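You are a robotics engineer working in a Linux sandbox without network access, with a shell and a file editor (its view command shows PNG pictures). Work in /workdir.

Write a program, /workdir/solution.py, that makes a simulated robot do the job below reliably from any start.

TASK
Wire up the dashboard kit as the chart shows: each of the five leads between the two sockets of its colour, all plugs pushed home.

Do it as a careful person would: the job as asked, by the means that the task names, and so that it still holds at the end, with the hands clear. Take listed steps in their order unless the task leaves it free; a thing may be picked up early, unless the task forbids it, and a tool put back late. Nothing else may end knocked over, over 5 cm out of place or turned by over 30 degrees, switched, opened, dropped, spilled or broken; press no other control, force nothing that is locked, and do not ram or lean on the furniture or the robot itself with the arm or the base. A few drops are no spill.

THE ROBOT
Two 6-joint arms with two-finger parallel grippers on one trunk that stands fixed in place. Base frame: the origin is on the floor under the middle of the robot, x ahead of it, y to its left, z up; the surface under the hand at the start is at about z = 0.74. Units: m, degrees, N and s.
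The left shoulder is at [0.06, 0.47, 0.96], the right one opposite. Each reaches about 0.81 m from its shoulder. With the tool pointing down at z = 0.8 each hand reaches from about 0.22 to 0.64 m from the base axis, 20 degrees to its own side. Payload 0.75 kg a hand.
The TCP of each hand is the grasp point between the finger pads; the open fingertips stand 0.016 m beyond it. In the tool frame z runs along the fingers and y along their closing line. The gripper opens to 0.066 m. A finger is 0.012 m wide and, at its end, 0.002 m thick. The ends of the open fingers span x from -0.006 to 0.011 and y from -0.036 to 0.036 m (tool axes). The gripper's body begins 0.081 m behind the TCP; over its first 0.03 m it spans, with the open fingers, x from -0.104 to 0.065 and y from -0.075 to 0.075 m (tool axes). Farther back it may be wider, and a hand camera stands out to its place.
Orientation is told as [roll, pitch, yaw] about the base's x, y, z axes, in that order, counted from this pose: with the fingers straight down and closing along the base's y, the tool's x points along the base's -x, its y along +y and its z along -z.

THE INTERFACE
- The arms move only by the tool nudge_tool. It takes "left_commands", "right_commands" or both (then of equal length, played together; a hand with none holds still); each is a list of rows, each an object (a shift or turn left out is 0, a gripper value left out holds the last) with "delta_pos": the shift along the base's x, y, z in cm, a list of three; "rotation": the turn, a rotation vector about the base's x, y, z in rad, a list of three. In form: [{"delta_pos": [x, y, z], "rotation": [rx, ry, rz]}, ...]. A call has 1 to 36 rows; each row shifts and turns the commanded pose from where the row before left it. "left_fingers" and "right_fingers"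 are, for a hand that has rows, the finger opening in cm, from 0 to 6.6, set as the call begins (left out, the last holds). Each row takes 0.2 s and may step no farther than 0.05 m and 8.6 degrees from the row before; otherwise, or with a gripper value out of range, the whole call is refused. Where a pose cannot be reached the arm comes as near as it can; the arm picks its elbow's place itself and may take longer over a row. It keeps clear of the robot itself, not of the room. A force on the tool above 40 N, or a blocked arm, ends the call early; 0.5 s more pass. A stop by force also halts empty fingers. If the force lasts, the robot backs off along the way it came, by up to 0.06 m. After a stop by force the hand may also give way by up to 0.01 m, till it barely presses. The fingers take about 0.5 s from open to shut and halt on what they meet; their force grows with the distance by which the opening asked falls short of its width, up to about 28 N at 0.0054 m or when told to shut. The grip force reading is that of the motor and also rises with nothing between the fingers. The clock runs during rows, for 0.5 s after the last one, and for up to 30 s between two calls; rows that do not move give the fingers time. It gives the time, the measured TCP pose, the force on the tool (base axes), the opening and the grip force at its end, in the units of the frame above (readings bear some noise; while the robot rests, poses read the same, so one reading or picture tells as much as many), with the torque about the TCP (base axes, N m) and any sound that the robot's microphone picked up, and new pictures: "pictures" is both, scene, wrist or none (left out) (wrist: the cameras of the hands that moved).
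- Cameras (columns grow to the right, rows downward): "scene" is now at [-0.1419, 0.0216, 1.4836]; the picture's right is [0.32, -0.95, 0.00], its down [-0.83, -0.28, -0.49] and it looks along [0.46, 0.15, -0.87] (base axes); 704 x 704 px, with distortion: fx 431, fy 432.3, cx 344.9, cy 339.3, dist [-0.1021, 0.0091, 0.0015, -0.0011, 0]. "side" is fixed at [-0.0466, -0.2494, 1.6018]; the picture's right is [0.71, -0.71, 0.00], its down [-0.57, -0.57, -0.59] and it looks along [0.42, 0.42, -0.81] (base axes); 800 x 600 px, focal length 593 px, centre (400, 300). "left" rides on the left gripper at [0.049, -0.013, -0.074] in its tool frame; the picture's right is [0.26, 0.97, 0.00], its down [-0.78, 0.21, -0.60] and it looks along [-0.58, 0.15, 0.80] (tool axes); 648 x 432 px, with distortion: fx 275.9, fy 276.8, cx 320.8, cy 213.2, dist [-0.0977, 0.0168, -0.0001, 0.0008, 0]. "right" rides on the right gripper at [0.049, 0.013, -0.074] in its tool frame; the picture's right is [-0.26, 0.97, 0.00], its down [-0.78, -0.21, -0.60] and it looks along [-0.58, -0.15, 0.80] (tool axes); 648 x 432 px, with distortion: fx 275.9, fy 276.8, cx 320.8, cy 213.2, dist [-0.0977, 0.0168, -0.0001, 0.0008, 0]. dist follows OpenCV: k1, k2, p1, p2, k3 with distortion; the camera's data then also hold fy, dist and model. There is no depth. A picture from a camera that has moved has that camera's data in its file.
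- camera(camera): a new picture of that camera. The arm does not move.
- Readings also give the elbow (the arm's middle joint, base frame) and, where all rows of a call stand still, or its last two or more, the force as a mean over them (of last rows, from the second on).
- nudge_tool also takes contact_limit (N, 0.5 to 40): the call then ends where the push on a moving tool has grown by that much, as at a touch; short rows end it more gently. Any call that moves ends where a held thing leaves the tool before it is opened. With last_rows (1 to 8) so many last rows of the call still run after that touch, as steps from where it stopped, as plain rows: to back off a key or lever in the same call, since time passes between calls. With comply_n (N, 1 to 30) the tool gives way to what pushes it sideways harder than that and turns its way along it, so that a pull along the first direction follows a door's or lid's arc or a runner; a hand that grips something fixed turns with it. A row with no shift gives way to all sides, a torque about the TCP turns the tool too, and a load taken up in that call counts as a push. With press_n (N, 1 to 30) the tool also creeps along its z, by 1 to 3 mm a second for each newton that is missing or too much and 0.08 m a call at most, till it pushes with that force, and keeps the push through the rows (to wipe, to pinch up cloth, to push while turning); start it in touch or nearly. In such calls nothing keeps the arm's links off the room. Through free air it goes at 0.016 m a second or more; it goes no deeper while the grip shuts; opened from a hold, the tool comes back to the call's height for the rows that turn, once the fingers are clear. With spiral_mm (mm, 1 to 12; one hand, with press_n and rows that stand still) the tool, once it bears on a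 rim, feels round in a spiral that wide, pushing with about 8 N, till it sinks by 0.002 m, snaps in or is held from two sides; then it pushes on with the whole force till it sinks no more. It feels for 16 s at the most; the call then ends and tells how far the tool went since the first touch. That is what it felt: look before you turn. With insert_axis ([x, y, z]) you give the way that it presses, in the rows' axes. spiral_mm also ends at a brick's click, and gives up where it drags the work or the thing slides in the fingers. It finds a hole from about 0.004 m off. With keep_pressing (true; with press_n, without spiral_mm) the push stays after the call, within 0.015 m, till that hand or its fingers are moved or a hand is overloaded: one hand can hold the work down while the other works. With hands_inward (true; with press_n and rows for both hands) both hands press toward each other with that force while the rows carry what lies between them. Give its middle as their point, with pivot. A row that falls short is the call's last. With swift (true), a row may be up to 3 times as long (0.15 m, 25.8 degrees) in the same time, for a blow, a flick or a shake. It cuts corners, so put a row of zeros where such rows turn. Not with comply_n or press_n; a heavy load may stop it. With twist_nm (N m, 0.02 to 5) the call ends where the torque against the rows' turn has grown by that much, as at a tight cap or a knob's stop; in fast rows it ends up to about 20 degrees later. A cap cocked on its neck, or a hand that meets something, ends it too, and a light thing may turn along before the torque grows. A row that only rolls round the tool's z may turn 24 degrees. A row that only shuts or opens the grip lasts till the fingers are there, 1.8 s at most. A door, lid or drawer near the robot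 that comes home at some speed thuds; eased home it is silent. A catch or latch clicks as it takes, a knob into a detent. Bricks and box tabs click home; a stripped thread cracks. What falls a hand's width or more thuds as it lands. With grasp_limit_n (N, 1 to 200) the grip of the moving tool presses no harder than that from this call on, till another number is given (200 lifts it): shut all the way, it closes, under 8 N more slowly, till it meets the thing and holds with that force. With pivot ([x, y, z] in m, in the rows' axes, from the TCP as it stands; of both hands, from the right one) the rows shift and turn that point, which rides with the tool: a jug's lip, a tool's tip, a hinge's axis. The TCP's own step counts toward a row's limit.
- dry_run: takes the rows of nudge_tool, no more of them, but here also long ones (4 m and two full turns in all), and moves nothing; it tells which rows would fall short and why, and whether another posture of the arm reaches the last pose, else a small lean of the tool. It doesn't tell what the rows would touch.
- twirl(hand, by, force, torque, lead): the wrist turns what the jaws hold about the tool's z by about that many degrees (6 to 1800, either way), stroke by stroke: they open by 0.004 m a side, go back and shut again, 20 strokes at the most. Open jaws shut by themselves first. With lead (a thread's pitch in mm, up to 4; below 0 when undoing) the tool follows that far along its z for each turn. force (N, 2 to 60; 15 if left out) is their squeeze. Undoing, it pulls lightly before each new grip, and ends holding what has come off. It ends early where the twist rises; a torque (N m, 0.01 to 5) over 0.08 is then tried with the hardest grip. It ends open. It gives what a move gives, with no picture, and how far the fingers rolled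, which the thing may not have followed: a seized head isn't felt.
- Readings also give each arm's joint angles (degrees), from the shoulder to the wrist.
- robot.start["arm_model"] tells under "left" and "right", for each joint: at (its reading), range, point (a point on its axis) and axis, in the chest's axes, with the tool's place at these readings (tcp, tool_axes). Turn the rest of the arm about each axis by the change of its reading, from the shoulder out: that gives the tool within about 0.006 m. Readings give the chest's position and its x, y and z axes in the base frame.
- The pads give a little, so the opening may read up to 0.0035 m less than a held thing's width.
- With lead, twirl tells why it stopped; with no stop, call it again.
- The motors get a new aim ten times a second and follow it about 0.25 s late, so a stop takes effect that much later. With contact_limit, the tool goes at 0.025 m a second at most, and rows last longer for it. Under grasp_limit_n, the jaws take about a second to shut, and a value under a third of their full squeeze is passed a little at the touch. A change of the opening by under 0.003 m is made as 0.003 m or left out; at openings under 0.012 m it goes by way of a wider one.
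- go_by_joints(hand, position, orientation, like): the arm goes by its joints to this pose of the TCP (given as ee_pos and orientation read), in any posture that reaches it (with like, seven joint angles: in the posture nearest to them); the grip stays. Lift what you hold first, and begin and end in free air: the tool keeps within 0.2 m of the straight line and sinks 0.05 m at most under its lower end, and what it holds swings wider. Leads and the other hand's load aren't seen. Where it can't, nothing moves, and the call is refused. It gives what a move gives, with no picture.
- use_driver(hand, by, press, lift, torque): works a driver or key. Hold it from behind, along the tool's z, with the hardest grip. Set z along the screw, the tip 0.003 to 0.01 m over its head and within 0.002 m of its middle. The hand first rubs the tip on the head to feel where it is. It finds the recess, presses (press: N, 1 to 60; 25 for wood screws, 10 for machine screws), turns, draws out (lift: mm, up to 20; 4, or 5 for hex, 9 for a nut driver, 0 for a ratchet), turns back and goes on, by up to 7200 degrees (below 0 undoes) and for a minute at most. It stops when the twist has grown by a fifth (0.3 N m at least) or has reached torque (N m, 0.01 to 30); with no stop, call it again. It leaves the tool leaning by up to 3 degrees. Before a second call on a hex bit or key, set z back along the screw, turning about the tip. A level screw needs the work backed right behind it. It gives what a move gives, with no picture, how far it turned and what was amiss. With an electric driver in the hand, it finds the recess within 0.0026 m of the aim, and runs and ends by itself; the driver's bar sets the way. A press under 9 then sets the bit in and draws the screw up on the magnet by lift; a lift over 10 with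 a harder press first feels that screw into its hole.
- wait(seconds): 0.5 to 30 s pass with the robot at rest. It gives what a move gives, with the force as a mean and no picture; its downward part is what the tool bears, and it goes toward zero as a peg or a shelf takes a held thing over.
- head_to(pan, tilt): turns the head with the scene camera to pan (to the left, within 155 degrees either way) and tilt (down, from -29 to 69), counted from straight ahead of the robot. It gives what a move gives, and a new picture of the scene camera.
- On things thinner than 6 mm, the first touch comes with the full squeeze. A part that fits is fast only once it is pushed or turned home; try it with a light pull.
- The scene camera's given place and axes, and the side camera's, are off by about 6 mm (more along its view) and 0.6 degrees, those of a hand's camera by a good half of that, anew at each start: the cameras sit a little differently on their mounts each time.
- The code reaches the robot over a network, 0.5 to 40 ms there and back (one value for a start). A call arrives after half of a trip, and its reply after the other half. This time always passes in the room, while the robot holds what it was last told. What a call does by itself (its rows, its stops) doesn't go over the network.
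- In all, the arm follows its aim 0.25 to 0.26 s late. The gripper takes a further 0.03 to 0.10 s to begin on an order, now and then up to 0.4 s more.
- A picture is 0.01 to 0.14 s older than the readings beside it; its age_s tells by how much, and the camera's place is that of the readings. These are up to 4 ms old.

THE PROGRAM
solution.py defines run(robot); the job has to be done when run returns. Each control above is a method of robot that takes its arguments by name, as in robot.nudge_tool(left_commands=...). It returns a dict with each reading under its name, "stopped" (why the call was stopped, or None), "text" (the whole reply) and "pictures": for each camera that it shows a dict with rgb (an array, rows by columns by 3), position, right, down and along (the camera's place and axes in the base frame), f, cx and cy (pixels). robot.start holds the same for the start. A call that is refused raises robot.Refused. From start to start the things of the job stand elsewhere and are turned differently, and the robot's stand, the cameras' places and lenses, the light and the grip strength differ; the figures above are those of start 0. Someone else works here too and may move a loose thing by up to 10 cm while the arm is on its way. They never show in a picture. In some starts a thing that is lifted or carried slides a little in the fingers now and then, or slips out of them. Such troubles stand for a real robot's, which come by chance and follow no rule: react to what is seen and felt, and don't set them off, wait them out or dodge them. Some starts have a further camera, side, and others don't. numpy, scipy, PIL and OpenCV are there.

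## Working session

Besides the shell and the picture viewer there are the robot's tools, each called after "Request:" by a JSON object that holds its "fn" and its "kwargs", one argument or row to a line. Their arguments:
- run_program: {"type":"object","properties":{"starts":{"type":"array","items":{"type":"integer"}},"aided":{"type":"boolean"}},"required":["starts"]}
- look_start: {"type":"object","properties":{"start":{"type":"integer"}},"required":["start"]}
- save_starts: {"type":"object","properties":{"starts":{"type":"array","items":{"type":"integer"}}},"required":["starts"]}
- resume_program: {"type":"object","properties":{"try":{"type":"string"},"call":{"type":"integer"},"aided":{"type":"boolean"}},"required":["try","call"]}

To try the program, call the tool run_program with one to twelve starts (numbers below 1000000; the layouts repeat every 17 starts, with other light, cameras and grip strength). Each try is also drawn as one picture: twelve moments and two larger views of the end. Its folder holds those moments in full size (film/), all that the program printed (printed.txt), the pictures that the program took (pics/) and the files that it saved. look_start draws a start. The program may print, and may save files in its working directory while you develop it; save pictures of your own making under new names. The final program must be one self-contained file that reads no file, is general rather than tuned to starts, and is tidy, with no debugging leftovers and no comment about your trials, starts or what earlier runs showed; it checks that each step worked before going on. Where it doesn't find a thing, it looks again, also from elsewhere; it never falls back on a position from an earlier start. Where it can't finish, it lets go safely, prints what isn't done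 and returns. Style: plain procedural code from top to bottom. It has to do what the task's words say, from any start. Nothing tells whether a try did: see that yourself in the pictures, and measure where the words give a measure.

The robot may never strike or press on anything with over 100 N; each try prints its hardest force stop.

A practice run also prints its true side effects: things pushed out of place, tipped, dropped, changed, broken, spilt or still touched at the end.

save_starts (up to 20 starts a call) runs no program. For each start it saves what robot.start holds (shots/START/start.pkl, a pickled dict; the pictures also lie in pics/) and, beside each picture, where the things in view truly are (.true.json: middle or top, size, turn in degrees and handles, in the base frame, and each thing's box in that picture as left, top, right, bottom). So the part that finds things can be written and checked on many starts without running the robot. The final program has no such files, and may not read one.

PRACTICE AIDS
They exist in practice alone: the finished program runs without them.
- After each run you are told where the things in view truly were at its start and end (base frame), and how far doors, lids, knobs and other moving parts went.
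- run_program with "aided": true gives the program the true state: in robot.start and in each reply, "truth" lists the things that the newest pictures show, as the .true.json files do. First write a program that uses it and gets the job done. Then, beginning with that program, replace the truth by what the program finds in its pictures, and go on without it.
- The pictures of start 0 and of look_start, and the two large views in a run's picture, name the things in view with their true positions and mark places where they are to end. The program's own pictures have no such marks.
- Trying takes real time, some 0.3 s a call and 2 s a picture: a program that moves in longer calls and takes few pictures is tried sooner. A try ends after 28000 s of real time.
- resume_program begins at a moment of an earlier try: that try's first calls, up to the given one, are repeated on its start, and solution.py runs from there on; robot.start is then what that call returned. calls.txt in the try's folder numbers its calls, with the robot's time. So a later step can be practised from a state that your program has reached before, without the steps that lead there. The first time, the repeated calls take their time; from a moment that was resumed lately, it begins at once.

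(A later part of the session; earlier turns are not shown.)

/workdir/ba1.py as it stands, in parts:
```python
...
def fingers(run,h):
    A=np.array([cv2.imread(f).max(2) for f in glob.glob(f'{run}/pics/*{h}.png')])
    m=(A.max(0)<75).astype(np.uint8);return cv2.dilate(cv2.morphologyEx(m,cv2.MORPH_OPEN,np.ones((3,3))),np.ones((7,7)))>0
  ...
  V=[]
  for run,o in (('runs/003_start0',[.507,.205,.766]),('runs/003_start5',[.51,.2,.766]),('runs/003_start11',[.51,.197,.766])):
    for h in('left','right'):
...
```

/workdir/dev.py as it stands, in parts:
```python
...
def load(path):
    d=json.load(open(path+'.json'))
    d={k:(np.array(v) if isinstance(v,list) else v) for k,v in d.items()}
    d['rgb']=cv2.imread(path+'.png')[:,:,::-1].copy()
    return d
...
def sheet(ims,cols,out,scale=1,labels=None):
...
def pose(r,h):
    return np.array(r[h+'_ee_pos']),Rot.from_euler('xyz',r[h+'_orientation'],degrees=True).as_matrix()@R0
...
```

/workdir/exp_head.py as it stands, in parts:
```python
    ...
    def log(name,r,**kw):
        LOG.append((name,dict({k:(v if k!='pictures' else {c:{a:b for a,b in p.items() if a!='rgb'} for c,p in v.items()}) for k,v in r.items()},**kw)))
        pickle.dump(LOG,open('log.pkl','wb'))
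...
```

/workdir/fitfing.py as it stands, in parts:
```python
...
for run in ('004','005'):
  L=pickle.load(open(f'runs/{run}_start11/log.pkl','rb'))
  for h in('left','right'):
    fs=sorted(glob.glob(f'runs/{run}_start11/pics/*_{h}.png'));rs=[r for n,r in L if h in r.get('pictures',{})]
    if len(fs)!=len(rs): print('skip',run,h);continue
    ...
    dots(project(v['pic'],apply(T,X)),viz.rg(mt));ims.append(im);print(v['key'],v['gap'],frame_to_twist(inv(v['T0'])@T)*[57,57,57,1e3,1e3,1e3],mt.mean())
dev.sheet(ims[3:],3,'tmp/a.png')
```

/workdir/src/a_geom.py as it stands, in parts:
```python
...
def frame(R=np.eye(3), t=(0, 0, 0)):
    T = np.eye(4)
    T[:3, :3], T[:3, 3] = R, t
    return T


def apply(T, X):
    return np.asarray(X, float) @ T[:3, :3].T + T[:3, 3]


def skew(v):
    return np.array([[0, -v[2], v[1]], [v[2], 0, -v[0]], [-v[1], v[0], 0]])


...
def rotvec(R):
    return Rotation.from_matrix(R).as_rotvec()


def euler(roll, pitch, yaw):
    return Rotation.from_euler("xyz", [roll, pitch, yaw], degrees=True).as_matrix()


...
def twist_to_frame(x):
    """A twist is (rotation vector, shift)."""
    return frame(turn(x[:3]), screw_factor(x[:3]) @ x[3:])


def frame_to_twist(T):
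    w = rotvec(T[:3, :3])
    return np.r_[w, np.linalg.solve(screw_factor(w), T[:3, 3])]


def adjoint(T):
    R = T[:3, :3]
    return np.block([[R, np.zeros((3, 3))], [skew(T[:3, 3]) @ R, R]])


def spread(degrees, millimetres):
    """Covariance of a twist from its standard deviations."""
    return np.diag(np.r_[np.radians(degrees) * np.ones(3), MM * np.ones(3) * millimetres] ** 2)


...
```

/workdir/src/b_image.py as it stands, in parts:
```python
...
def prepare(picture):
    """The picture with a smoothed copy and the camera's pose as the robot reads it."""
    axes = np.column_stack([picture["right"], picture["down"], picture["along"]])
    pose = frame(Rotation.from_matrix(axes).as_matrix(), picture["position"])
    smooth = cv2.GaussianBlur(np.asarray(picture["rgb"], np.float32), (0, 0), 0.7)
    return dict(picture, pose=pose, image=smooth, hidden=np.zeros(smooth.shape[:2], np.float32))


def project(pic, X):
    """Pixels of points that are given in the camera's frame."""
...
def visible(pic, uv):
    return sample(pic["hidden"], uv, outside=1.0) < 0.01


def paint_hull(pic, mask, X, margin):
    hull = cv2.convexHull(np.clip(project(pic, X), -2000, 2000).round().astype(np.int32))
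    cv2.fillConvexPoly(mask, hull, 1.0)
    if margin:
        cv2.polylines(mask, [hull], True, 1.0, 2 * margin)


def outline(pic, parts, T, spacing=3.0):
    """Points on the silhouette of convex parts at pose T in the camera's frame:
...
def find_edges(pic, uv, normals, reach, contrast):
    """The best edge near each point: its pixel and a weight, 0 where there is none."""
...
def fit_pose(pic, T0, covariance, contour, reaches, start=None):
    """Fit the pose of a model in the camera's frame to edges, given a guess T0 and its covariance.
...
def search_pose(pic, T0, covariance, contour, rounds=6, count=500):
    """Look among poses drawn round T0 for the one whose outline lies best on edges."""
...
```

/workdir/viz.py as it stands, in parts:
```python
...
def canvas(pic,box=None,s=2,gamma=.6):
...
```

```bash
cd /workdir && cat > src/c_models.py <<'E'
# ---------------------------------------------------------------- shapes of the kit, the plugs and the fingers
# The kit's frame lies on the table under the computer's red socket: x into the sockets, y to the left, z up.

SOCKET_HEIGHT = 32 * MM
SOCKETS = [dict(colour=colour, y=y * MM, top=SOCKET_HEIGHT + top * MM) for colour, y, top in [
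    ("yellow", 353.2, 35), ("yellow", 253.2, 30), ("blue", 193.2, 30), ("blue", 93.2, 35),
    ("pink", 46.1, 35), ("red", 0, 35), ("green", -47.1, 35), ("red", -137.2, 30),
    ("green", -232.2, 30), ("white", -292.2, 30), ("white", -397.2, 110.5)]]
TINTS = dict(yellow=(0.6, 0.4, -1), blue=(-1, 0, 1), red=(1, -0.6, -0.4), green=(-0.7, 1, -0.3),
             pink=(0.8, -0.4, 0.2), white=(0.25, 0.25, 0.25), dark=(-0.3, -0.3, -0.3))
HOLE_RADII = dict(yellow=2.1, green=2.1, pink=2.1, red=3.1, white=3.5)
FINGER = MM * np.array([[7, 2.3, 18.3], [8.2, 0, 16.2], [-1.75, -0.1, 16.1], [-30.7, 8, -62],
                        [25, 1.5, -48], [18.9, 27.2, -40], [-9, 18, -62]])
FINGER_BASE = MM * np.array([[x, y, z] for x, z in [(22, -36), (32, -43), (36, -55), (36, -70), (-9, -70)]
                             for y in (1, 30)])
PAD = np.array([3.2, 0, 16.1]) * MM


def box(low, high):
    return np.unique([[x, y, z] for x in (low[0], high[0]) for y in (low[1], high[1])
                      for z in (low[2], high[2])], axis=0) * MM


def lathe(*rings):
    """A round convex part along x from (x, radius) pairs in mm."""
    angles = np.linspace(0, 2 * np.pi, 24, endpoint=False)
    return MM * np.array([[x, r * np.cos(a), r * np.sin(a)] for x, r in rings for a in angles])


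def socket_marks(socket):
    """The coloured plate, the dark hole in it and the coloured stripe on top of the device."""
    colour, middle = socket["colour"], [0, socket["y"], SOCKET_HEIGHT]
    hole = box((0, -7.3, -2.8), (0, 7.3, 2.8)) if colour == "blue" else lathe((0, HOLE_RADII[colour]))
    return [(box((0, -16.55, -11.4), (0, 16.55, 11.4)) + middle, colour), (hole + middle, "dark"),
            (box((2.3, -16.65, 0), (10.9, 16.65, 0)) + [0, socket["y"], socket["top"]], colour)]


KIT_MARKS = [mark for socket in SOCKETS for mark in socket_marks(socket)]


def tint_contrast(tints):
    """Rates an edge by how much more of its tint there is inside than outside."""
    tints = np.asarray(tints, np.float32)[:, None]

    def contrast(inside, outside):
        level = (inside.max(-1) + outside.max(-1)).mean(1, keepdims=True) / 2
        return ((inside - outside) * tints).sum(-1) / (0.06 * level + 2.5)
    return contrast


def kit_contour(pic):
    def contour(T):
        found = [(np.zeros((0, 3)), np.zeros((0, 2)), np.zeros((0, 3)))]
        for part, tint in KIT_MARKS:
            corners = apply(T, part)
            if corners[:, 2].min() > 0.04 and np.abs(corners[:, :2] / corners[:, 2:]).max() < 1.6:
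                X, normals, _ = outline(pic, [part], T)
                seen = visible(pic, project(pic, apply(T, X)))
                found.append((X[seen], normals[seen], np.tile(TINTS[tint], (seen.sum(), 1))))
        X, normals, tints = [np.concatenate(column) for column in zip(*found)]
        return X, normals, tint_contrast(tints)
    return contour


def both_fingers(part, gap):
    return [(part + [0, gap / 2, 0]) * [1, side, 1] for side in (1, -1)]


def finger_contour(pic, gap):
    def darker(inside, outside):
        inside, outside = inside.max(-1), outside.max(-1)
        return 6 * np.log((outside + 15) / (inside + 15)) * (inside < 130)

    def contour(T):
        X, normals, _ = outline(pic, both_fingers(FINGER, gap), T)
        return X[X[:, 2] > -0.035], normals[X[:, 2] > -0.035], darker
    return contour


def hide_fingers(pic, tool_in_camera, gap):
    for part in both_fingers(FINGER, gap) + both_fingers(FINGER_BASE, gap):
        paint_hull(pic, pic["hidden"], apply(tool_in_camera, part), 2)


E
cat > src/d_arm.py <<'E'
# ---------------------------------------------------------------- where an arm really is

JOINTS = [0, 1, 3, 4, 5, 6]
TOOL_DOWN = np.diag([-1.0, 1.0, -1.0])
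WANDER = spread(0.4, 2.0)


def new_arm(start, name, base_in_kit):
    """The arm's errors are 18 numbers: a twist of the kit, joint offsets, and a tool twist that wanders."""
    model = start["arm_model"][name]
    chest = frame(np.array(start["chest axes"]).T, start["chest position"])
    axes = np.array(model["axis"], float)[JOINTS] @ chest[:3, :3].T
    covariance = np.zeros((18, 18))
    covariance[:6, :6] = spread([0.3, 0.3, 1.0], [10, 10, 3])
    covariance[6:12, 6:12] = np.diag(np.radians([1, 1, 1, 2.5, 2.5, 2.5]) ** 2)
    covariance[12:, 12:] = WANDER
    arm = dict(name=name, axes=axes / norm(axes, axis=1)[:, None],
               points=apply(chest, np.array(model["point"])[JOINTS]),
               zero=np.radians(model["at"])[JOINTS], limits=np.radians(model["range"])[JOINTS],
               tool=chest @ frame(np.array(model["tool_axes"]).T, model["tcp"]),
               base=base_in_kit, errors=np.zeros(18), covariance=covariance)
    arm["tool"][:3, :3] = Rotation.from_matrix(arm["tool"][:3, :3]).as_matrix()
    take_readings(arm, start)
    return arm


def forward(arm, q):
    """The tool's pose at these joint angles, and the Jacobian (rotation, shift of the TCP)."""
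    T, lines = np.eye(4), []
    for axis, point, angle in zip(arm["axes"], arm["points"], q - arm["zero"]):
        lines.append((T[:3, :3] @ axis, apply(T, point)))
        K = skew(axis)
        R = np.eye(3) + np.sin(angle) * K + (1 - np.cos(angle)) * K @ K
        T = T @ frame(R, point - R @ point)
    T = T @ arm["tool"]
    return T, np.array([np.r_[axis, skew(axis) @ (T[:3, 3] - point)] for axis, point in lines]).T


def difference(A, B):
    """The turn and the shift that lead from pose A to pose B."""
    return np.r_[rotvec(B[:3, :3] @ A[:3, :3].T), B[:3, 3] - A[:3, 3]]


def solve_joints(arm, goal, q):
    """Joint angles near q for a pose as the robot reads it, and what is left of the way."""
    for _ in range(40):
        T, J = forward(arm, q)
        left = difference(T, goal)
        if norm(left) < 1e-5:
            break
        step = np.linalg.solve(J.T @ J + 1e-4 * np.eye(6), J.T @ left)
        q = q + step * min(1, 0.25 / np.abs(step).max())
    return q, norm(left)


def true_pose(arm, q=None, errors=None):
    """The tool's pose in the kit's frame at joint readings q."""
    q = arm["q"] if q is None else q
    x = arm["errors"] if errors is None else errors
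    return twist_to_frame(x[:6]) @ arm["base"] @ forward(arm, q + x[6:12])[0] @ twist_to_frame(x[12:])


def joints_for(arm, goal, q):
    """The joint readings at which the tool is at the goal in the kit's frame, and what is left of the way."""
    x = arm["errors"]
    goal = inv(twist_to_frame(x[:6]) @ arm["base"]) @ goal @ inv(twist_to_frame(x[12:]))
    q, left = solve_joints(arm, goal, q + x[6:12])
    return q - x[6:12], left


def take_readings(arm, reply):
    name = arm["name"]
    read = frame(euler(*reply[name + "_orientation"]) @ TOOL_DOWN, reply[name + "_ee_pos"])
    q = solve_joints(arm, read, np.radians(reply[name + "_joint angles"])[JOINTS])[0]
    if "q" in arm:
        way = difference(arm["read"], read)
        kept = np.exp(-(norm(way[:3]) / 1.5 + norm(way[3:]) / 0.4))
        fading = np.r_[np.ones(12), np.full(6, kept)]
        arm["errors"] = arm["errors"] * fading
        arm["covariance"] = arm["covariance"] * np.outer(fading, fading)
        arm["covariance"][12:, 12:] += (1 - kept ** 2) * WANDER
    arm.update(read=read, q=q, gap=reply[name + "_finger_gap"], force=np.array(reply[name + "_wrist_force"]))


def locate_camera(arm, pic):
    """Find the kit in a hand's picture, learn the arm's errors from it, and note the camera's true pose."""
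    def kit_in_camera(errors):
        return arm["mount"] @ inv(true_pose(arm, errors=errors))

    guess, contour = kit_in_camera(arm["errors"]), kit_contour(pic)
    H = np.stack([frame_to_twist(inv(guess) @ kit_in_camera(arm["errors"] + 1e-5 * e)) for e in np.eye(18)], 1) / 1e-5
    P = arm["covariance"]
    expected = H @ P @ H.T
    start = search_pose(pic, guess, 1.5 * expected, contour)
    T, gained, X, matched = fit_pose(pic, guess, expected, contour, (4, 2.5, 2), start)
    pic["kit_match"] = matched.sum() / (len(matched) + 20)
    if pic["kit_match"] > 0.3:
        gain = P @ H.T @ inv(expected)
        for _ in range(2):
            arm["errors"] = arm["errors"] + gain @ frame_to_twist(inv(kit_in_camera(arm["errors"])) @ T)
        arm["covariance"] = P - gain @ (expected - inv(inv(expected) + gained)) @ gain.T
    pic["kit"] = kit_in_camera(arm["errors"])


def calibrate_mount(arm, pics):
    """Find the tool's pose in the hand camera's frame from the outlines of the fingers."""
    T, covariance = inv(pics[0]["pose"]) @ pics[0]["read"], spread(0.35, 3.5)
    for pic in pics:
        contour = finger_contour(pic, pic["gap"])
        start = search_pose(pic, T, covariance, contour)
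        fitted, gained, _, matched = fit_pose(pic, T, covariance, contour, (4, 2.5, 2), start)
        if matched.mean() > 0.45:
            T, covariance = fitted, inv(inv(covariance) + gained)
            arm["mount"] = T
    return "mount" in arm


E
cat > lib.py <<'E'
import glob,pickle,json,sys,time,os
import dev,viz
exec(compile(''.join(open(f).read() for f in sorted(glob.glob('/workdir/src/[0a-y]*.py'))),'all','exec'))
np.set_printoptions(precision=2,suppress=True,linewidth=200)
D6=np.array([57.3,57.3,57.3,1e3,1e3,1e3])
def replies(run,h):
    L=pickle.load(open(run+'/log.pkl','rb'))
    L=[x[1] if isinstance(x,tuple) else x for x in L]
    fs=sorted(glob.glob(f'{run}/pics/*_{h}.png'));out=[];k=0
    for r in L:
        if h+'_ee_pos' not in r: continue
        f=None
        if h in r.get('pictures',{}): f=fs[k][:-4];k+=1
        out.append((r,f))
    return out
E
cat > t2.py <<'E'
from lib import *
ims=[]
for run in sys.argv[1:]:
  st=pickle.load(open('shots/%s/start.pkl'%run.split('start')[1],'rb'))
  for h in('left','right'):
    arm=new_arm(st,h,frame(t=(-.498,-.202,-.74)))
    for r,f in replies(run,h):
        take_readings(arm,r)
        if not f: continue
        pic=prepare(dev.load(f));pic.update(read=arm['read'],gap=arm['gap'])
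        if 'mount' not in arm: calibrate_mount(arm,[pic])
        hide_fingers(pic,arm['mount'],arm['gap']);b=true_pose(arm);t=time.time()
        locate_camera(arm,pic);a=true_pose(arm)
        print(f[-9:],'%.2f'%pic['kit_match'],(arm['read'][:3,3]*1000).round(),'innov',difference(b,a)*D6,'err',difference(arm['base']@arm['read'],a)*D6,'%.2f'%(time.time()-t))
        T,_,X,mt=fit_pose(pic,pic['kit'],spread(.001,.001),kit_contour(pic),(2,))
        im,dots=viz.canvas(dict(rgb=np.clip(pic['rgb']+pic['hidden'][...,None]*[0,0,30],0,255)),None,1)
        dots(project(pic,apply(T,X)),viz.rg(mt),.7);ims.append(im)
    print(arm['errors'][:6]*D6,np.degrees(arm['errors'][6:12]))
dev.sheet(ims[::len(ims)//9+1],3,'tmp/a.png')
E
python t2.py runs/003_start0
```

```text
/000_left 0.69 [ 358.  422. 1035.] innov [ 0.19 -0.78 -4.36 -2.5  -1.95 -1.46] err [ 0.19 -0.78 -4.36 -2.5  -1.95 -1.46] 0.05
/004_left 0.74 [416. 522. 852.] innov [-0.23 -0.65  0.01 -0.55  5.09  0.41] err [ 0.74 -1.34 -4.41 -1.79  2.33 -0.27] 0.03
/005_left 0.74 [436. 500. 797.] innov [ 0.12  0.14  0.18  1.67  0.95 -0.35] err [ 0.78 -1.18 -4.22 -0.29  2.75 -0.52] 0.05
/006_left 0.80 [418. 422. 841.] innov [ 0.16 -0.22 -0.08  0.14  0.41 -0.82] err [ 0.65 -1.3  -4.36 -1.1   2.13 -1.39] 0.04
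/007_left 0.78 [435. 402. 796.] innov [0.02 0.03 0.03 0.33 0.29 0.87] err [ 0.66 -1.22 -4.31 -0.59  2.19 -0.24] 0.04
/009_left 0.75 [412. 327. 838.] innov [ 0.14 -0.27 -0.04  0.26  0.35 -1.12] err [ 0.48 -1.27 -4.41 -1.26  1.91 -1.62] 0.04
/010_left 0.76 [434. 304. 796.] innov [ 0.12 -0.1  -0.03  0.5   0.19  0.42] err [ 0.66 -1.34 -4.41 -0.49  1.91 -0.67] 0.04
/011_left 0.78 [416. 226. 832.] innov [ 0.12 -0.33  0.05 -0.87 -0.16 -1.2 ] err [ 0.54 -1.39 -4.41 -2.06  1.39 -2.02] 0.04
/012_left 0.78 [436. 205. 794.] innov [-0.01  0.01 -0.01  0.73  0.15  0.5 ] err [ 0.58 -1.35 -4.4  -0.99  1.38 -1.03] 0.05
/013_left 0.77 [419. 122. 847.] innov [ 0.11 -0.06 -0.08 -0.71  0.04 -0.71] err [ 0.61 -1.23 -4.5  -2.63  1.17 -1.81] 0.05
/015_left 0.76 [435. 103. 792.] innov [0.05 0.03 0.04 0.86 0.17 0.23] err [ 0.59 -1.12 -4.46 -1.18  1.21 -1.16] 0.05
/016_left 0.70 [434. 262. 781.] innov [-0.    0.1   0.1   0.85 -1.52 -0.34] err [ 0.57 -1.03 -4.31  0.03 -0.05 -1.15] 0.05
/017_left 0.70 [435. 268. 779.] innov [ 0.01  0.02 -0.01 -0.21  1.2   0.17] err [ 0.6  -1.03 -4.32 -0.14  1.18 -0.94] 0.04
/018_left 0.73 [440. 262. 785.] innov [ 0.05 -0.05  0.   -0.33  0.31 -0.25] err [ 0.67 -1.08 -4.31 -0.58  1.46 -1.1 ] 0.04
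/019_left 0.74 [440. 262. 785.] innov [-0.02 -0.08  0.02  0.13 -0.18  0.25] err [ 0.64 -1.15 -4.29 -0.46  1.28 -0.85] 0.04
/021_left 0.72 [429. 267. 783.] innov [-0.05  0.02 -0.    0.15  0.01 -0.29] err [ 0.56 -1.11 -4.3  -0.3   1.3  -1.28] 0.04
/022_left 0.72 [430. 266. 783.] innov [-0.01 -0.02  0.01 -0.    0.15  0.11] err [ 0.57 -1.14 -4.29 -0.31  1.45 -1.15] 0.05
/023_left 0.74 [435. 259. 789.] innov [ 0.   -0.04  0.02 -0.19  0.04 -0.17] err [ 0.62 -1.2  -4.26 -0.61  1.46 -1.21] 0.05
/024_left 0.73 [434. 259. 789.] innov [ 0.01 -0.05  0.    0.05 -0.09  0.14] err [ 0.61 -1.23 -4.26 -0.56  1.36 -1.09] 0.05
/025_left 0.74 [432. 261. 788.] innov [ 0.04 -0.02 -0.01  0.1  -0.09 -0.01] err [ 0.61 -1.23 -4.28 -0.47  1.27 -1.13] 0.05
/026_left 0.75 [440. 266. 791.] innov [ 0.02 -0.03 -0.03 -0.35  0.11 -0.27] err [ 0.67 -1.28 -4.3  -0.83  1.39 -1.26] 0.04
/027_left 0.75 [435. 258. 791.] innov [-0.01 -0.03  0.01  0.45  0.    0.04] err [ 0.64 -1.31 -4.29 -0.42  1.36 -1.28] 0.05
/029_left 0.74 [435. 258. 791.] innov [ 0.   -0.01  0.01 -0.14  0.   -0.14] err [ 0.65 -1.32 -4.28 -0.56  1.37 -1.42] 0.05
/030_left 0.74 [438. 264. 791.] innov [-0.02 -0.02 -0.01 -0.18 -0.52  0.06] err [ 0.62 -1.33 -4.29 -0.73  0.86 -1.3 ] 0.04
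/031_left 0.72 [429. 265. 785.] innov [ 0.04 -0.01  0.02  0.75  0.42  0.3 ] err [ 0.63 -1.31 -4.28  0.09  1.28 -1.11] 0.05
/032_left 0.73 [429. 265. 788.] innov [-0.02  0.04  0.02 -0.53 -0.04 -0.41] err [ 0.62 -1.27 -4.26 -0.51  1.23 -1.52] 0.05
/033_left 0.75 [435. 262. 794.] innov [ 0.05 -0.03 -0.   -0.32  0.04 -0.13] err [ 0.69 -1.31 -4.26 -0.91  1.26 -1.54] 0.04
/034_left 0.75 [436. 263. 794.] innov [-0.03 -0.06  0.01  0.1  -0.04  0.26] err [ 0.66 -1.37 -4.25 -0.81  1.21 -1.27] 0.04
/035_left 0.73 [430. 266. 789.] innov [-0.   -0.01 -0.01  0.16  0.15 -0.1 ] err [ 0.63 -1.36 -4.26 -0.57  1.39 -1.43] 0.04
/037_left 0.77 [440. 260. 797.] innov [ 0.02 -0.01  0.01 -0.37  0.34 -0.31] err [ 0.71 -1.38 -4.24 -1.09  1.68 -1.57] 0.05
/038_left 0.76 [434. 256. 796.] innov [-0.02 -0.09 -0.01  0.38 -0.35  0.6 ] err [ 0.66 -1.44 -4.26 -0.71  1.32 -1.05] 0.05
/039_left 0.75 [441. 264. 796.] innov [-0.   -0.03 -0.03 -0.1  -0.09 -0.48] err [ 0.7  -1.49 -4.28 -0.79  1.24 -1.4 ] 0.04
/040_left 0.75 [436. 255. 796.] innov [ 0.03 -0.01  0.05  0.42  0.5   0.18] err [ 0.72 -1.49 -4.23 -0.4   1.71 -1.29] 0.04
/041_left 0.75 [442. 263. 794.] innov [-0.   -0.01 -0.03 -0.61 -0.71 -0.05] err [ 0.75 -1.5  -4.25 -0.97  1.   -1.2 ] 0.04
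/042_left 0.75 [434. 264. 791.] innov [-0.02 -0.02  0.02  0.58  0.34 -0.01] err [ 0.66 -1.47 -4.25 -0.35  1.35 -1.32] 0.04
/043_left 0.75 [443. 259. 793.] innov [ 0.02  0.02  0.01 -0.62  0.15 -0.  ] err [ 0.72 -1.46 -4.23 -1.    1.47 -1.16] 0.04
[ 0.2  -0.63 -0.1  -1.05  1.97 -2.87] [-0.02 -0.44  0.23  0.15 -0.37 -4.37]
000_right 0.75 [354.  -2. 981.] innov [-1.99 -4.28 -2.28 -1.25  3.62 -2.69] err [-1.99 -4.28 -2.28 -1.25  3.62 -2.69] 0.04
046_right 0.67 [ 405. -254.  860.] innov [ 0.38  0.24 -0.77  8.06  0.98  1.66] err [-1.18 -2.1   1.36  0.18  8.9   3.11] 0.03
047_right 0.53 [ 434. -234.  806.] innov [-0.05 -0.3   0.01 -0.32  0.85 -0.53] err [-1.01 -2.18  1.67 -1.25 11.03  1.78] 0.03
049_right 0.59 [ 404. -158.  844.] innov [-0.23 -0.16 -0.    0.79 -0.51 -1.45] err [-1.19 -3.1   1.16  0.61  9.68  1.44] 0.03
050_right 0.61 [ 434. -134.  804.] innov [-0.02 -0.22 -0.23  0.27  0.71  0.57] err [-1.14 -3.12  1.06 -0.02 10.93  1.81] 0.03
051_right 0.76 [405. -54. 856.] innov [ 0.08 -0.38  0.23 -1.69 -0.12 -1.  ] err [-0.88 -4.15  0.54 -1.1   9.72  1.93] 0.05
052_right 0.74 [432. -35. 801.] innov [-0.06 -0.02 -0.07  0.59 -0.16  0.19] err [-1.   -4.02  0.58 -0.66  9.61  2.07] 0.03
054_right 0.76 [436.  45. 814.] innov [ 0.2   0.02  0.42 -0.09 -0.56 -0.81] err [-0.86 -3.14  0.83 -4.38  8.69 -1.08] 0.04
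[-0.09 -0.48  0.02 -4.27  5.37 -1.54] [ 0.87  0.28 -0.4  -4.18 -0.09  2.39]
```

View /workdir/tmp/a.png

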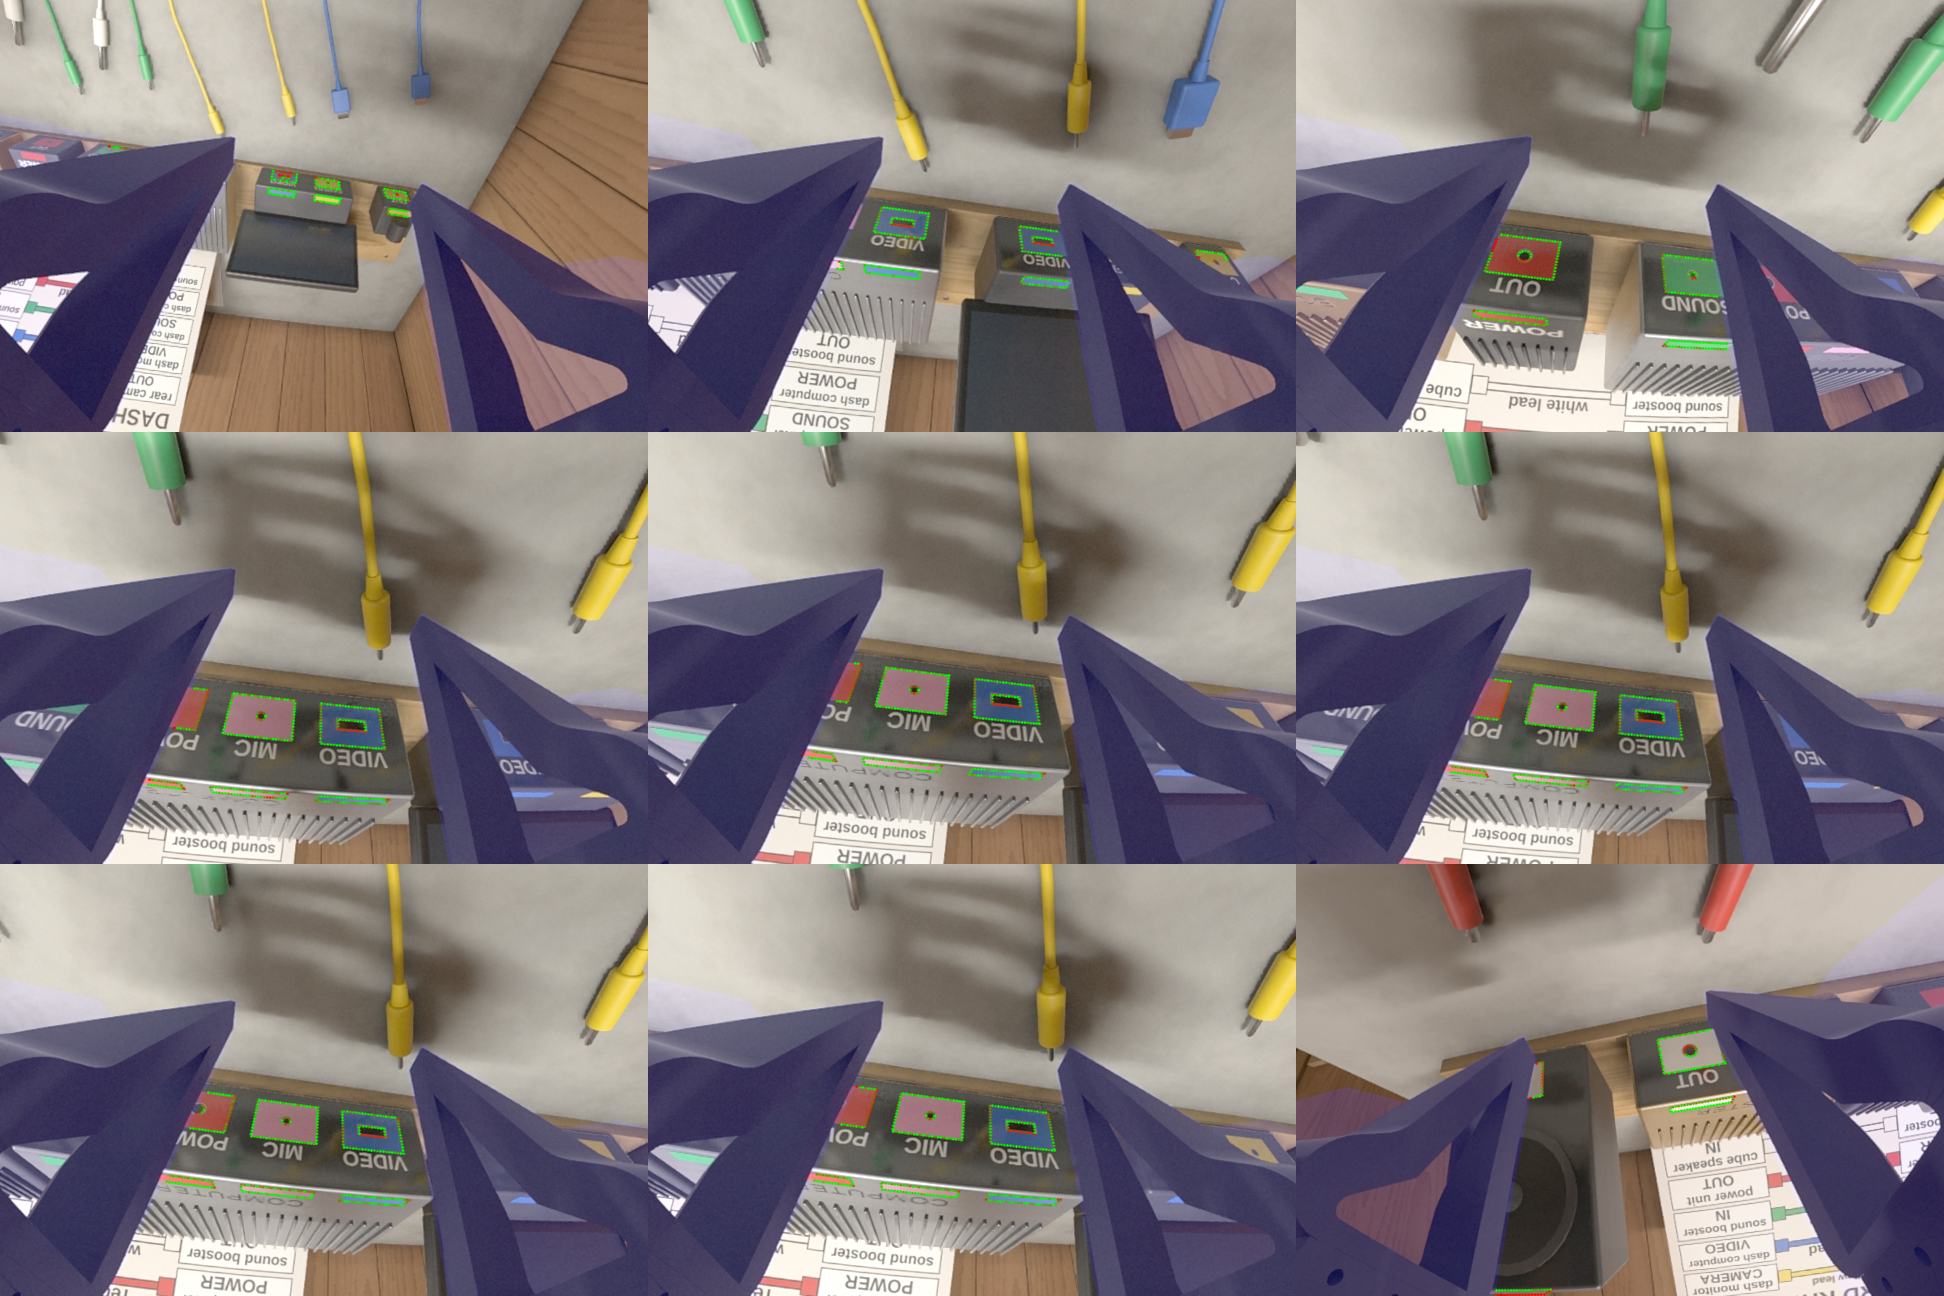

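```bash
cd /workdir && cat > t3.py <<'E'
from lib import *
PICS=[]
for run in ['runs/003_start0','runs/003_start5','runs/003_start11','runs/004_start11','runs/005_start11']:
  st=pickle.load(open('shots/%s/start.pkl'%run.split('start')[1],'rb'))
  for h in('left','right'):
    arm=new_arm(st,h,frame(t=(-.498,-.202,-.74)))
    try: R=replies(run,h)
    except IndexError: continue
    if sum(f is not None for r,f in R)!=len(glob.glob(f'{run}/pics/*_{h}.png')): print('skip',run,h);continue
    for r,f in R:
        take_readings(arm,r)
        if not f: continue
        pic=prepare(dev.load(f));pic.update(read=arm['read'],gap=arm['gap'])
        if 'mount' not in arm: calibrate_mount(arm,[pic])
        hide_fingers(pic,arm['mount'],arm['gap']);b=true_pose(arm)
        locate_camera(arm,pic);a=true_pose(arm)
        if '003' not in run: print(f[-9:],'%.2f'%pic['kit_match'],(arm['read'][:3,3]*1000).round(),'innov',difference(b,a)*D6,'%.1f'%(arm['gap']*1e3))
        PICS.append(dict({k:v for k,v in pic.items() if k not in('image','rgb','hidden')},file=f,mount=arm['mount'],hand=h))
pickle.dump(PICS,open('tmp/pics.pkl','wb'))
E
python t3.py | awk 'NR%2==0'
cat > t4.py <<'E'
from lib import *
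def getpic(p):
    pic=prepare(dev.load(p['file']));pic.update(p);hide_fingers(pic,p['mount'],p['gap']);return pic
P=[p for p in pickle.load(open('tmp/pics.pkl','rb')) if p['kit_match']>.45 and p['gap']>.025 and not(15<int(p['file'].split('/')[-1][:3])<44 and '003_s' in p['file'] and int(p['file'].split('/')[-1][:3])%7)]
pics=[getpic(p) for p in P];print(len(pics))
# parameters: per socket dy, top; plate w,h ; hole dx,dz, radius per colour(5)+slot w,h ; stripe dx, w, depth
names=[f'y{i}' for i in range(11)]+[f'top{i}' for i in range(11)]+'pw ph hx hz ry rb rp rr rg rw sh sx sw sd'.split()
N=len(names);A=np.diag(np.r_[np.ones(22)*1,np.ones(14)*.3]);A[5,5]=1e4;b=np.zeros(N);ix=names.index
for pic in pics:
    T=pic['kit'];rows=[]
    for k,(part,tint) in enumerate(KIT_MARKS):
        c=apply(T,part)
        if c[:,2].min()<.04 or abs(c[:,:2]/c[:,2:]).max()>1.6 or norm(c[0])>.22: continue
        X,n,_=outline(pic,[part],T,2);uv=project(pic,apply(T,X));e,w=find_edges(pic,uv,n,2,tint_contrast(np.tile(TINTS[tint],(len(X),1))))
        r=((e-uv)*n).sum(1);d=X-part.mean(0);half=np.ptp(part,axis=0)/2+1e-9
        def dv(v): return ((project(pic,apply(T,X+v*1e-5))-uv)*n).sum(1)*100
        G=np.zeros((len(X),N));E=np.eye(3);s=k//3;G[:,s]=dv(E[1]);col=SOCKETS[s]['colour']
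        if k%3==0: G[:,ix('pw')]=dv(d/half*E[1]);G[:,ix('ph')]=dv(d/half*E[2])
        if k%3==1:
            G[:,ix('hx')]=dv(E[0]);G[:,ix('hz')]=dv(E[2])
            if col=='blue': G[:,ix('rb')]=dv(d/half*E[1]);G[:,ix('sh')]=dv(d/half*E[2])
            else: G[:,ix('r'+col[0])]=dv(d/half*(E[1]+E[2]))
        if k%3==2: G[:,11+s]=dv(E[2]);G[:,ix('sx')]=dv(E[0]);G[:,ix('sw')]=dv(d/half*E[1]);G[:,ix('sd')]=dv(d/half*E[0])
        Jp=np.stack([((project(pic,apply(T@twist_to_frame(1e-5*v),X))-uv)*n).sum(1)*1e5 for v in np.eye(6)],1)
        rows.append((np.c_[G,Jp],r,w/(1+(r/.8)**2)))
    if not rows: continue
    G,r,w=[np.concatenate(c) for c in zip(*rows)];H=(G.T*w)@G;g=(G.T*w)@r
    Ad=adjoint(T);H[N:,N:]+=Ad.T@inv(spread(.3,.7))@Ad
    S=H[:N,N:]@inv(H[N:,N:]);A+=H[:N,:N]-S@H[N:,:N];b+=g[:N]-S@g[N:]
x=np.linalg.solve(A,b);sd=np.sqrt(np.diag(inv(A)))
print(' '.join(f'{n}={v:.2f}({s:.2f})' for n,v,s in zip(names,x,sd)))
E
python t4.py
```

```text
/004_left 0.63 [428. 514. 795.] innov [-0.47 -0.01  0.01  3.94  0.95  1.08] 40.0
/006_left 0.57 [428. 514. 759.] innov [-0.    0.18 -0.02 -0.02  0.04  0.3 ] 40.0
/008_left 0.00 [420. 513. 798.] innov [0. 0. 0. 0. 0. 0.] 20.0
/011_left 0.00 [444. 395. 787.] innov [0. 0. 0. 0. 0. 0.] 20.0
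/018_left 0.75 [420. 410. 795.] innov [ 0.07 -0.17  0.27 -0.46 -0.85  0.79] 40.0
/020_left 0.62 [420. 410. 760.] innov [ 0.04  0.16  0.11 -0.33 -0.34  0.43] 40.0
/023_left 0.00 [412. 413. 797.] innov [0. 0. 0. 0. 0. 0.] 10.6
/025_left 0.00 [442. 455. 785.] innov [0. 0. 0. 0. 0. 0.] 10.6
/032_left 0.69 [447. 106. 792.] innov [ 0.12 -0.28 -0.06 -2.86  0.39 -0.18] 40.3
/034_left 0.57 [448. 105. 759.] innov [-0.04  0.17 -0.08 -0.02  0.14  0.32] 40.0
/037_left 0.00 [441. 110. 785.] innov [0. 0. 0. 0. 0. 0.] 10.6
/039_left 0.00 [443. 158. 783.] innov [0. 0. 0. 0. 0. 0.] 10.6
000_right 0.78 [287.  36. 982.] innov [-1.04  0.69 -1.31 -0.75 -3.61 -2.56] 65.9
049_right 0.71 [367. -47. 780.] innov [ 0.05  0.21 -0.15  0.54  0.35  1.09] 40.0
051_right 0.00 [367. -47. 763.] innov [0. 0. 0. 0. 0. 0.] 12.8
054_right 0.00 [425. -96. 800.] innov [0. 0. 0. 0. 0. 0.] 12.6
060_right 0.57 [395. -98. 818.] innov [ 0.   -0.21  0.02 -0.01  0.03 -1.47] 29.8
064_right 0.61 [ 418. -103.  779.] innov [ 0.11 -0.03  0.18  0.11 -0.6  -0.15] 39.7
066_right 0.43 [ 418. -103.  762.] innov [ 0.01  0.02  0.01 -0.01 -0.28 -0.09] 18.2
069_right 0.00 [ 425. -154.  804.] innov [0. 0. 0. 0. 0. 0.] 10.4
075_right 0.47 [ 393. -158.  822.] innov [-0.03 -0.41 -0.03 -2.89 -0.02 -0.  ] 30.4
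/009_left 0.00 [432. 554. 786.] innov [0. 0. 0. 0. 0. 0.] 10.6
/011_left 0.00 [468. 555. 787.] innov [0. 0. 0. 0. 0. 0.] 10.6
/013_left 0.00 [463. 555. 784.] innov [0. 0. 0. 0. 0. 0.] 10.6
/015_left 0.00 [482. 563. 781.] innov [0. 0. 0. 0. 0. 0.] 10.6
/018_left 0.74 [485. 566. 784.] innov [-0.47 -0.3   0.19  4.65  0.42  0.64] 29.9
/026_left 0.00 [446. 402. 792.] innov [0. 0. 0. 0. 0. 0.] 0.0
/029_left 0.62 [493. 262. 820.] innov [ 0.11 -0.1   0.63 -0.23  0.45  0.58] 0.0
/031_left 0.55 [494. 252. 819.] innov [-0.01  0.01 -0.08 -0.27  0.31 -0.38] 0.0
/034_left 0.27 [574. 231. 840.] innov [0. 0. 0. 0. 0. 0.] 0.0
/037_left 0.28 [576. 231. 847.] innov [0. 0. 0. 0. 0. 0.] 30.1
/045_left 0.00 [436. 159. 785.] innov [0. 0. 0. 0. 0. 0.] 10.6
/048_left 0.00 [473. 151. 787.] innov [0. 0. 0. 0. 0. 0.] 10.6
/050_left 0.00 [469. 154. 783.] innov [0. 0. 0. 0. 0. 0.] 10.6
/052_left 0.68 [490. 149. 808.] innov [ 0.38  0.11 -0.    0.5   1.09 -1.26] 10.7
/055_left 0.68 [490. 149. 808.] innov [ 0.04 -0.18  0.01 -0.18 -0.08 -0.15] 29.4
000_right 0.78 [287.  36. 982.] innov [-1.04  0.69 -1.31 -0.75 -3.61 -2.56] 65.9
066_right 0.48 [456. -82. 787.] innov [ 0.33  0.11 -0.31  5.   -0.54  1.59] 12.6
068_right 0.47 [459. -83. 787.] innov [ 0.01  0.02 -0.    0.07 -0.05 -0.01] 12.6
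071_right 0.48 [457. -84. 785.] innov [ 0.01 -0.01 -0.01 -0.   -0.05  0.03] 12.6
073_right 0.57 [481. -85. 785.] innov [-0.03 -0.14 -0.01 -0.06  0.03 -0.01] 12.6
076_right 0.70 [463. -85. 831.] innov [ 0.12 -0.03  0.18 -0.56 -0.38 -0.05] 29.6
94
y0=-0.47(0.19) y1=-0.26(0.15) y2=-0.10(0.14) y3=-0.26(0.07) y4=-0.14(0.05) y5=0.00(0.01) y6=0.09(0.06) y7=0.22(0.10) y8=-0.01(0.16) y9=0.10(0.17) y10=0.47(0.21) top0=0.10(0.06) top1=0.12(0.04) top2=0.07(0.05) top3=0.14(0.04) top4=0.23(0.04) top5=0.09(0.04) top6=0.11(0.05) top7=0.13(0.05) top8=0.14(0.06) top9=0.21(0.05) top10=-0.16(0.14) pw=0.00(0.01) ph=0.05(0.01) hx=-0.38(0.06) hz=-0.07(0.05) ry=0.06(0.05) rb=0.02(0.04) rp=0.04(0.05) rr=-0.21(0.04) rg=-0.20(0.05) rw=0.31(0.04) sh=-0.33(0.04) sx=0.05(0.06) sw=-0.01(0.02) sd=0.04(0.02)
```

```bash
cd /workdir && python - <<'E'
import re
s=open('src/c_models.py').read()
s=s.replace('''    ("yellow", 353.2, 35), ("yellow", 253.2, 30), ("blue", 193.2, 30), ("blue", 93.2, 35),
    ("pink", 46.1, 35), ("red", 0, 35), ("green", -47.1, 35), ("red", -137.2, 30),
    ("green", -232.2, 30), ("white", -292.2, 30), ("white", -397.2, 110.5)]]''','''    ("yellow", 353, 35.1), ("yellow", 253, 30.1), ("blue", 193, 30.1), ("blue", 93, 35.1),
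    ("pink", 46, 35.1), ("red", 0, 35.1), ("green", -47, 35.1), ("red", -137, 30.1),
    ("green", -232, 30.1), ("white", -292, 30.1), ("white", -397, 110.1)]]''')
s=s.replace("red=3.1, white=3.5","red=2.9, white=3.8").replace("box((0, -7.3, -2.8), (0, 7.3, 2.8))","box((-0.4, -7.3, -2.5), (-0.4, 7.3, 2.5))").replace("lathe((0, HOLE_RADII","lathe((-0.4, HOLE_RADII")
s=s.replace("[25, 1.5, -48]","[25, 6.5, -48]").replace("for y in (1, 30)])","for y in (8, 30)])")
open('src/c_models.py','w').write(s)
s=open('src/d_arm.py').read()
s=s.replace("spread([0.3, 0.3, 1.0], [10, 10, 3])","spread([0.15, 0.15, 1.0], [10, 10, 1.5])")
open('src/d_arm.py','w').write(s)
E
cat >> lib.py <<'E'
def getpic(p):
    pic=prepare(dev.load(p['file']));pic.update(p);hide_fingers(pic,p['mount'],p['gap']);return pic
def outl(pic):
    e=cv2.morphologyEx((pic['hidden']>.5).astype(np.uint8),cv2.MORPH_GRADIENT,np.ones((2,2)));return np.argwhere(e)[::3,::-1].astype(float)
E
cat > t5.py <<'E'
from lib import *
P={p['file'][5:8]+'/'+p['file'].split('/')[-1]:p for p in pickle.load(open('tmp/pics.pkl','rb'))}
ims=[]
for k in '004/008_left 004/023_left 005/047_left 005/026_left 004/054_right 004/069_right'.split():
    pic=getpic(P[k]);im,dots=viz.canvas(pic,None,1,.5);dots(outl(pic),r=.6);ims.append(im)
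dev.sheet(ims,3,'tmp/a.png')
E
python t5.py
```

```text
(no output)
```

View /workdir/tmp/a.png

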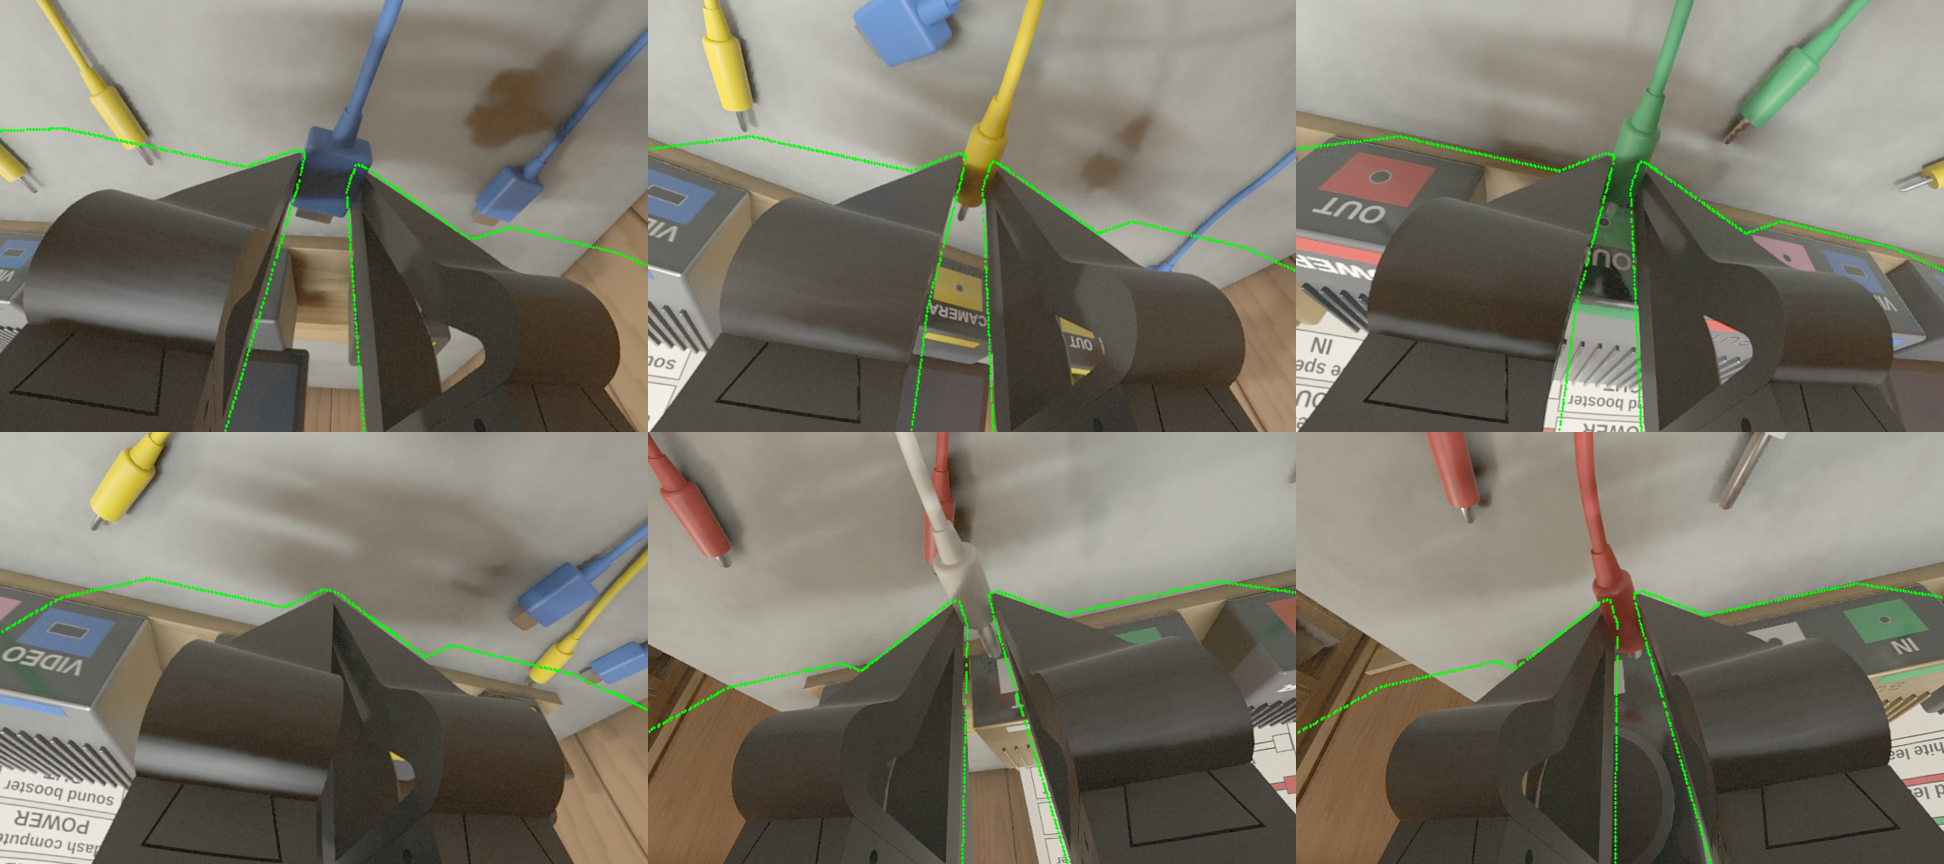

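```bash
cd /workdir && cat > t5.py <<'E'
from lib import *
P={p['file'][5:8]+'/'+p['file'].split('/')[-1]:p for p in pickle.load(open('tmp/pics.pkl','rb'))}
def back(k,uv,y):
    p=P[k];K,D=dev.KD(p);n=cv2.undistortPoints(np.array(uv,float).reshape(-1,1,2),K,D).reshape(-1,2);C=inv(p['mount']);r=np.c_[n,np.ones(len(n))]@C[:3,:3].T
    yy=np.sign(y)*(abs(y)*MM+p['gap']/2);return ((C[:3,3]+r*((yy-C[1,3])/r[:,1])[:,None])*1000).round(1)[:,[0,2]].tolist()
for y in (22,24,26,28):
  print(y,back('004/023_left',[(135,198),(100,225),(76,275),(72,305),(85,335),(60,348),(0,420)],-y))
  print(y,back('004/008_left',[(112,190),(65,215),(30,270),(24,300),(35,325)],-y))
  print(y,back('004/023_left',[(540,275),(580,300),(597,345),(583,385),(610,430)],y))
E
python t5.py
```

```text
22 [[31.2, -51.0], [32.1, -56.0], [30.4, -59.6], [28.6, -60.9], [24.7, -61.1], [26.6, -63.1], [27.2, -67.6]]
22 [[28.7, -47.6], [30.3, -54.1], [28.6, -58.8], [26.8, -60.3], [23.8, -60.7]]
22 [[26.2, -44.8], [28.6, -51.3], [26.6, -56.7], [22.0, -59.6], [21.6, -64.3]]
24 [[28.5, -47.9], [29.6, -53.7], [27.6, -57.8], [25.5, -59.3], [21.1, -59.6], [23.3, -61.9], [24.0, -67.0]]
24 [[26.4, -44.9], [28.3, -52.1], [26.3, -57.4], [24.3, -59.0], [21.0, -59.5]]
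24 [[25.1, -43.5], [27.7, -50.3], [25.6, -56.0], [20.7, -59.0], [20.3, -64.0]]
26 [[25.9, -44.8], [27.1, -51.4], [24.8, -56.0], [22.5, -57.7], [17.5, -58.0], [19.9, -60.6], [20.7, -66.5]]
26 [[24.2, -42.2], [26.2, -50.2], [24.1, -56.0], [21.9, -57.8], [18.3, -58.3]]
26 [[24.1, -42.2], [26.7, -49.4], [24.5, -55.3], [19.4, -58.5], [19.0, -63.7]]
28 [[23.2, -41.8], [24.6, -49.0], [22.1, -54.2], [19.4, -56.1], [13.9, -56.4], [16.6, -59.4], [17.5, -65.9]]
28 [[22.0, -39.6], [24.2, -48.3], [21.8, -54.6], [19.4, -56.6], [15.5, -57.1]]
28 [[23.0, -41.0], [25.7, -48.4], [23.5, -54.6], [18.1, -57.9], [17.7, -63.3]]
```

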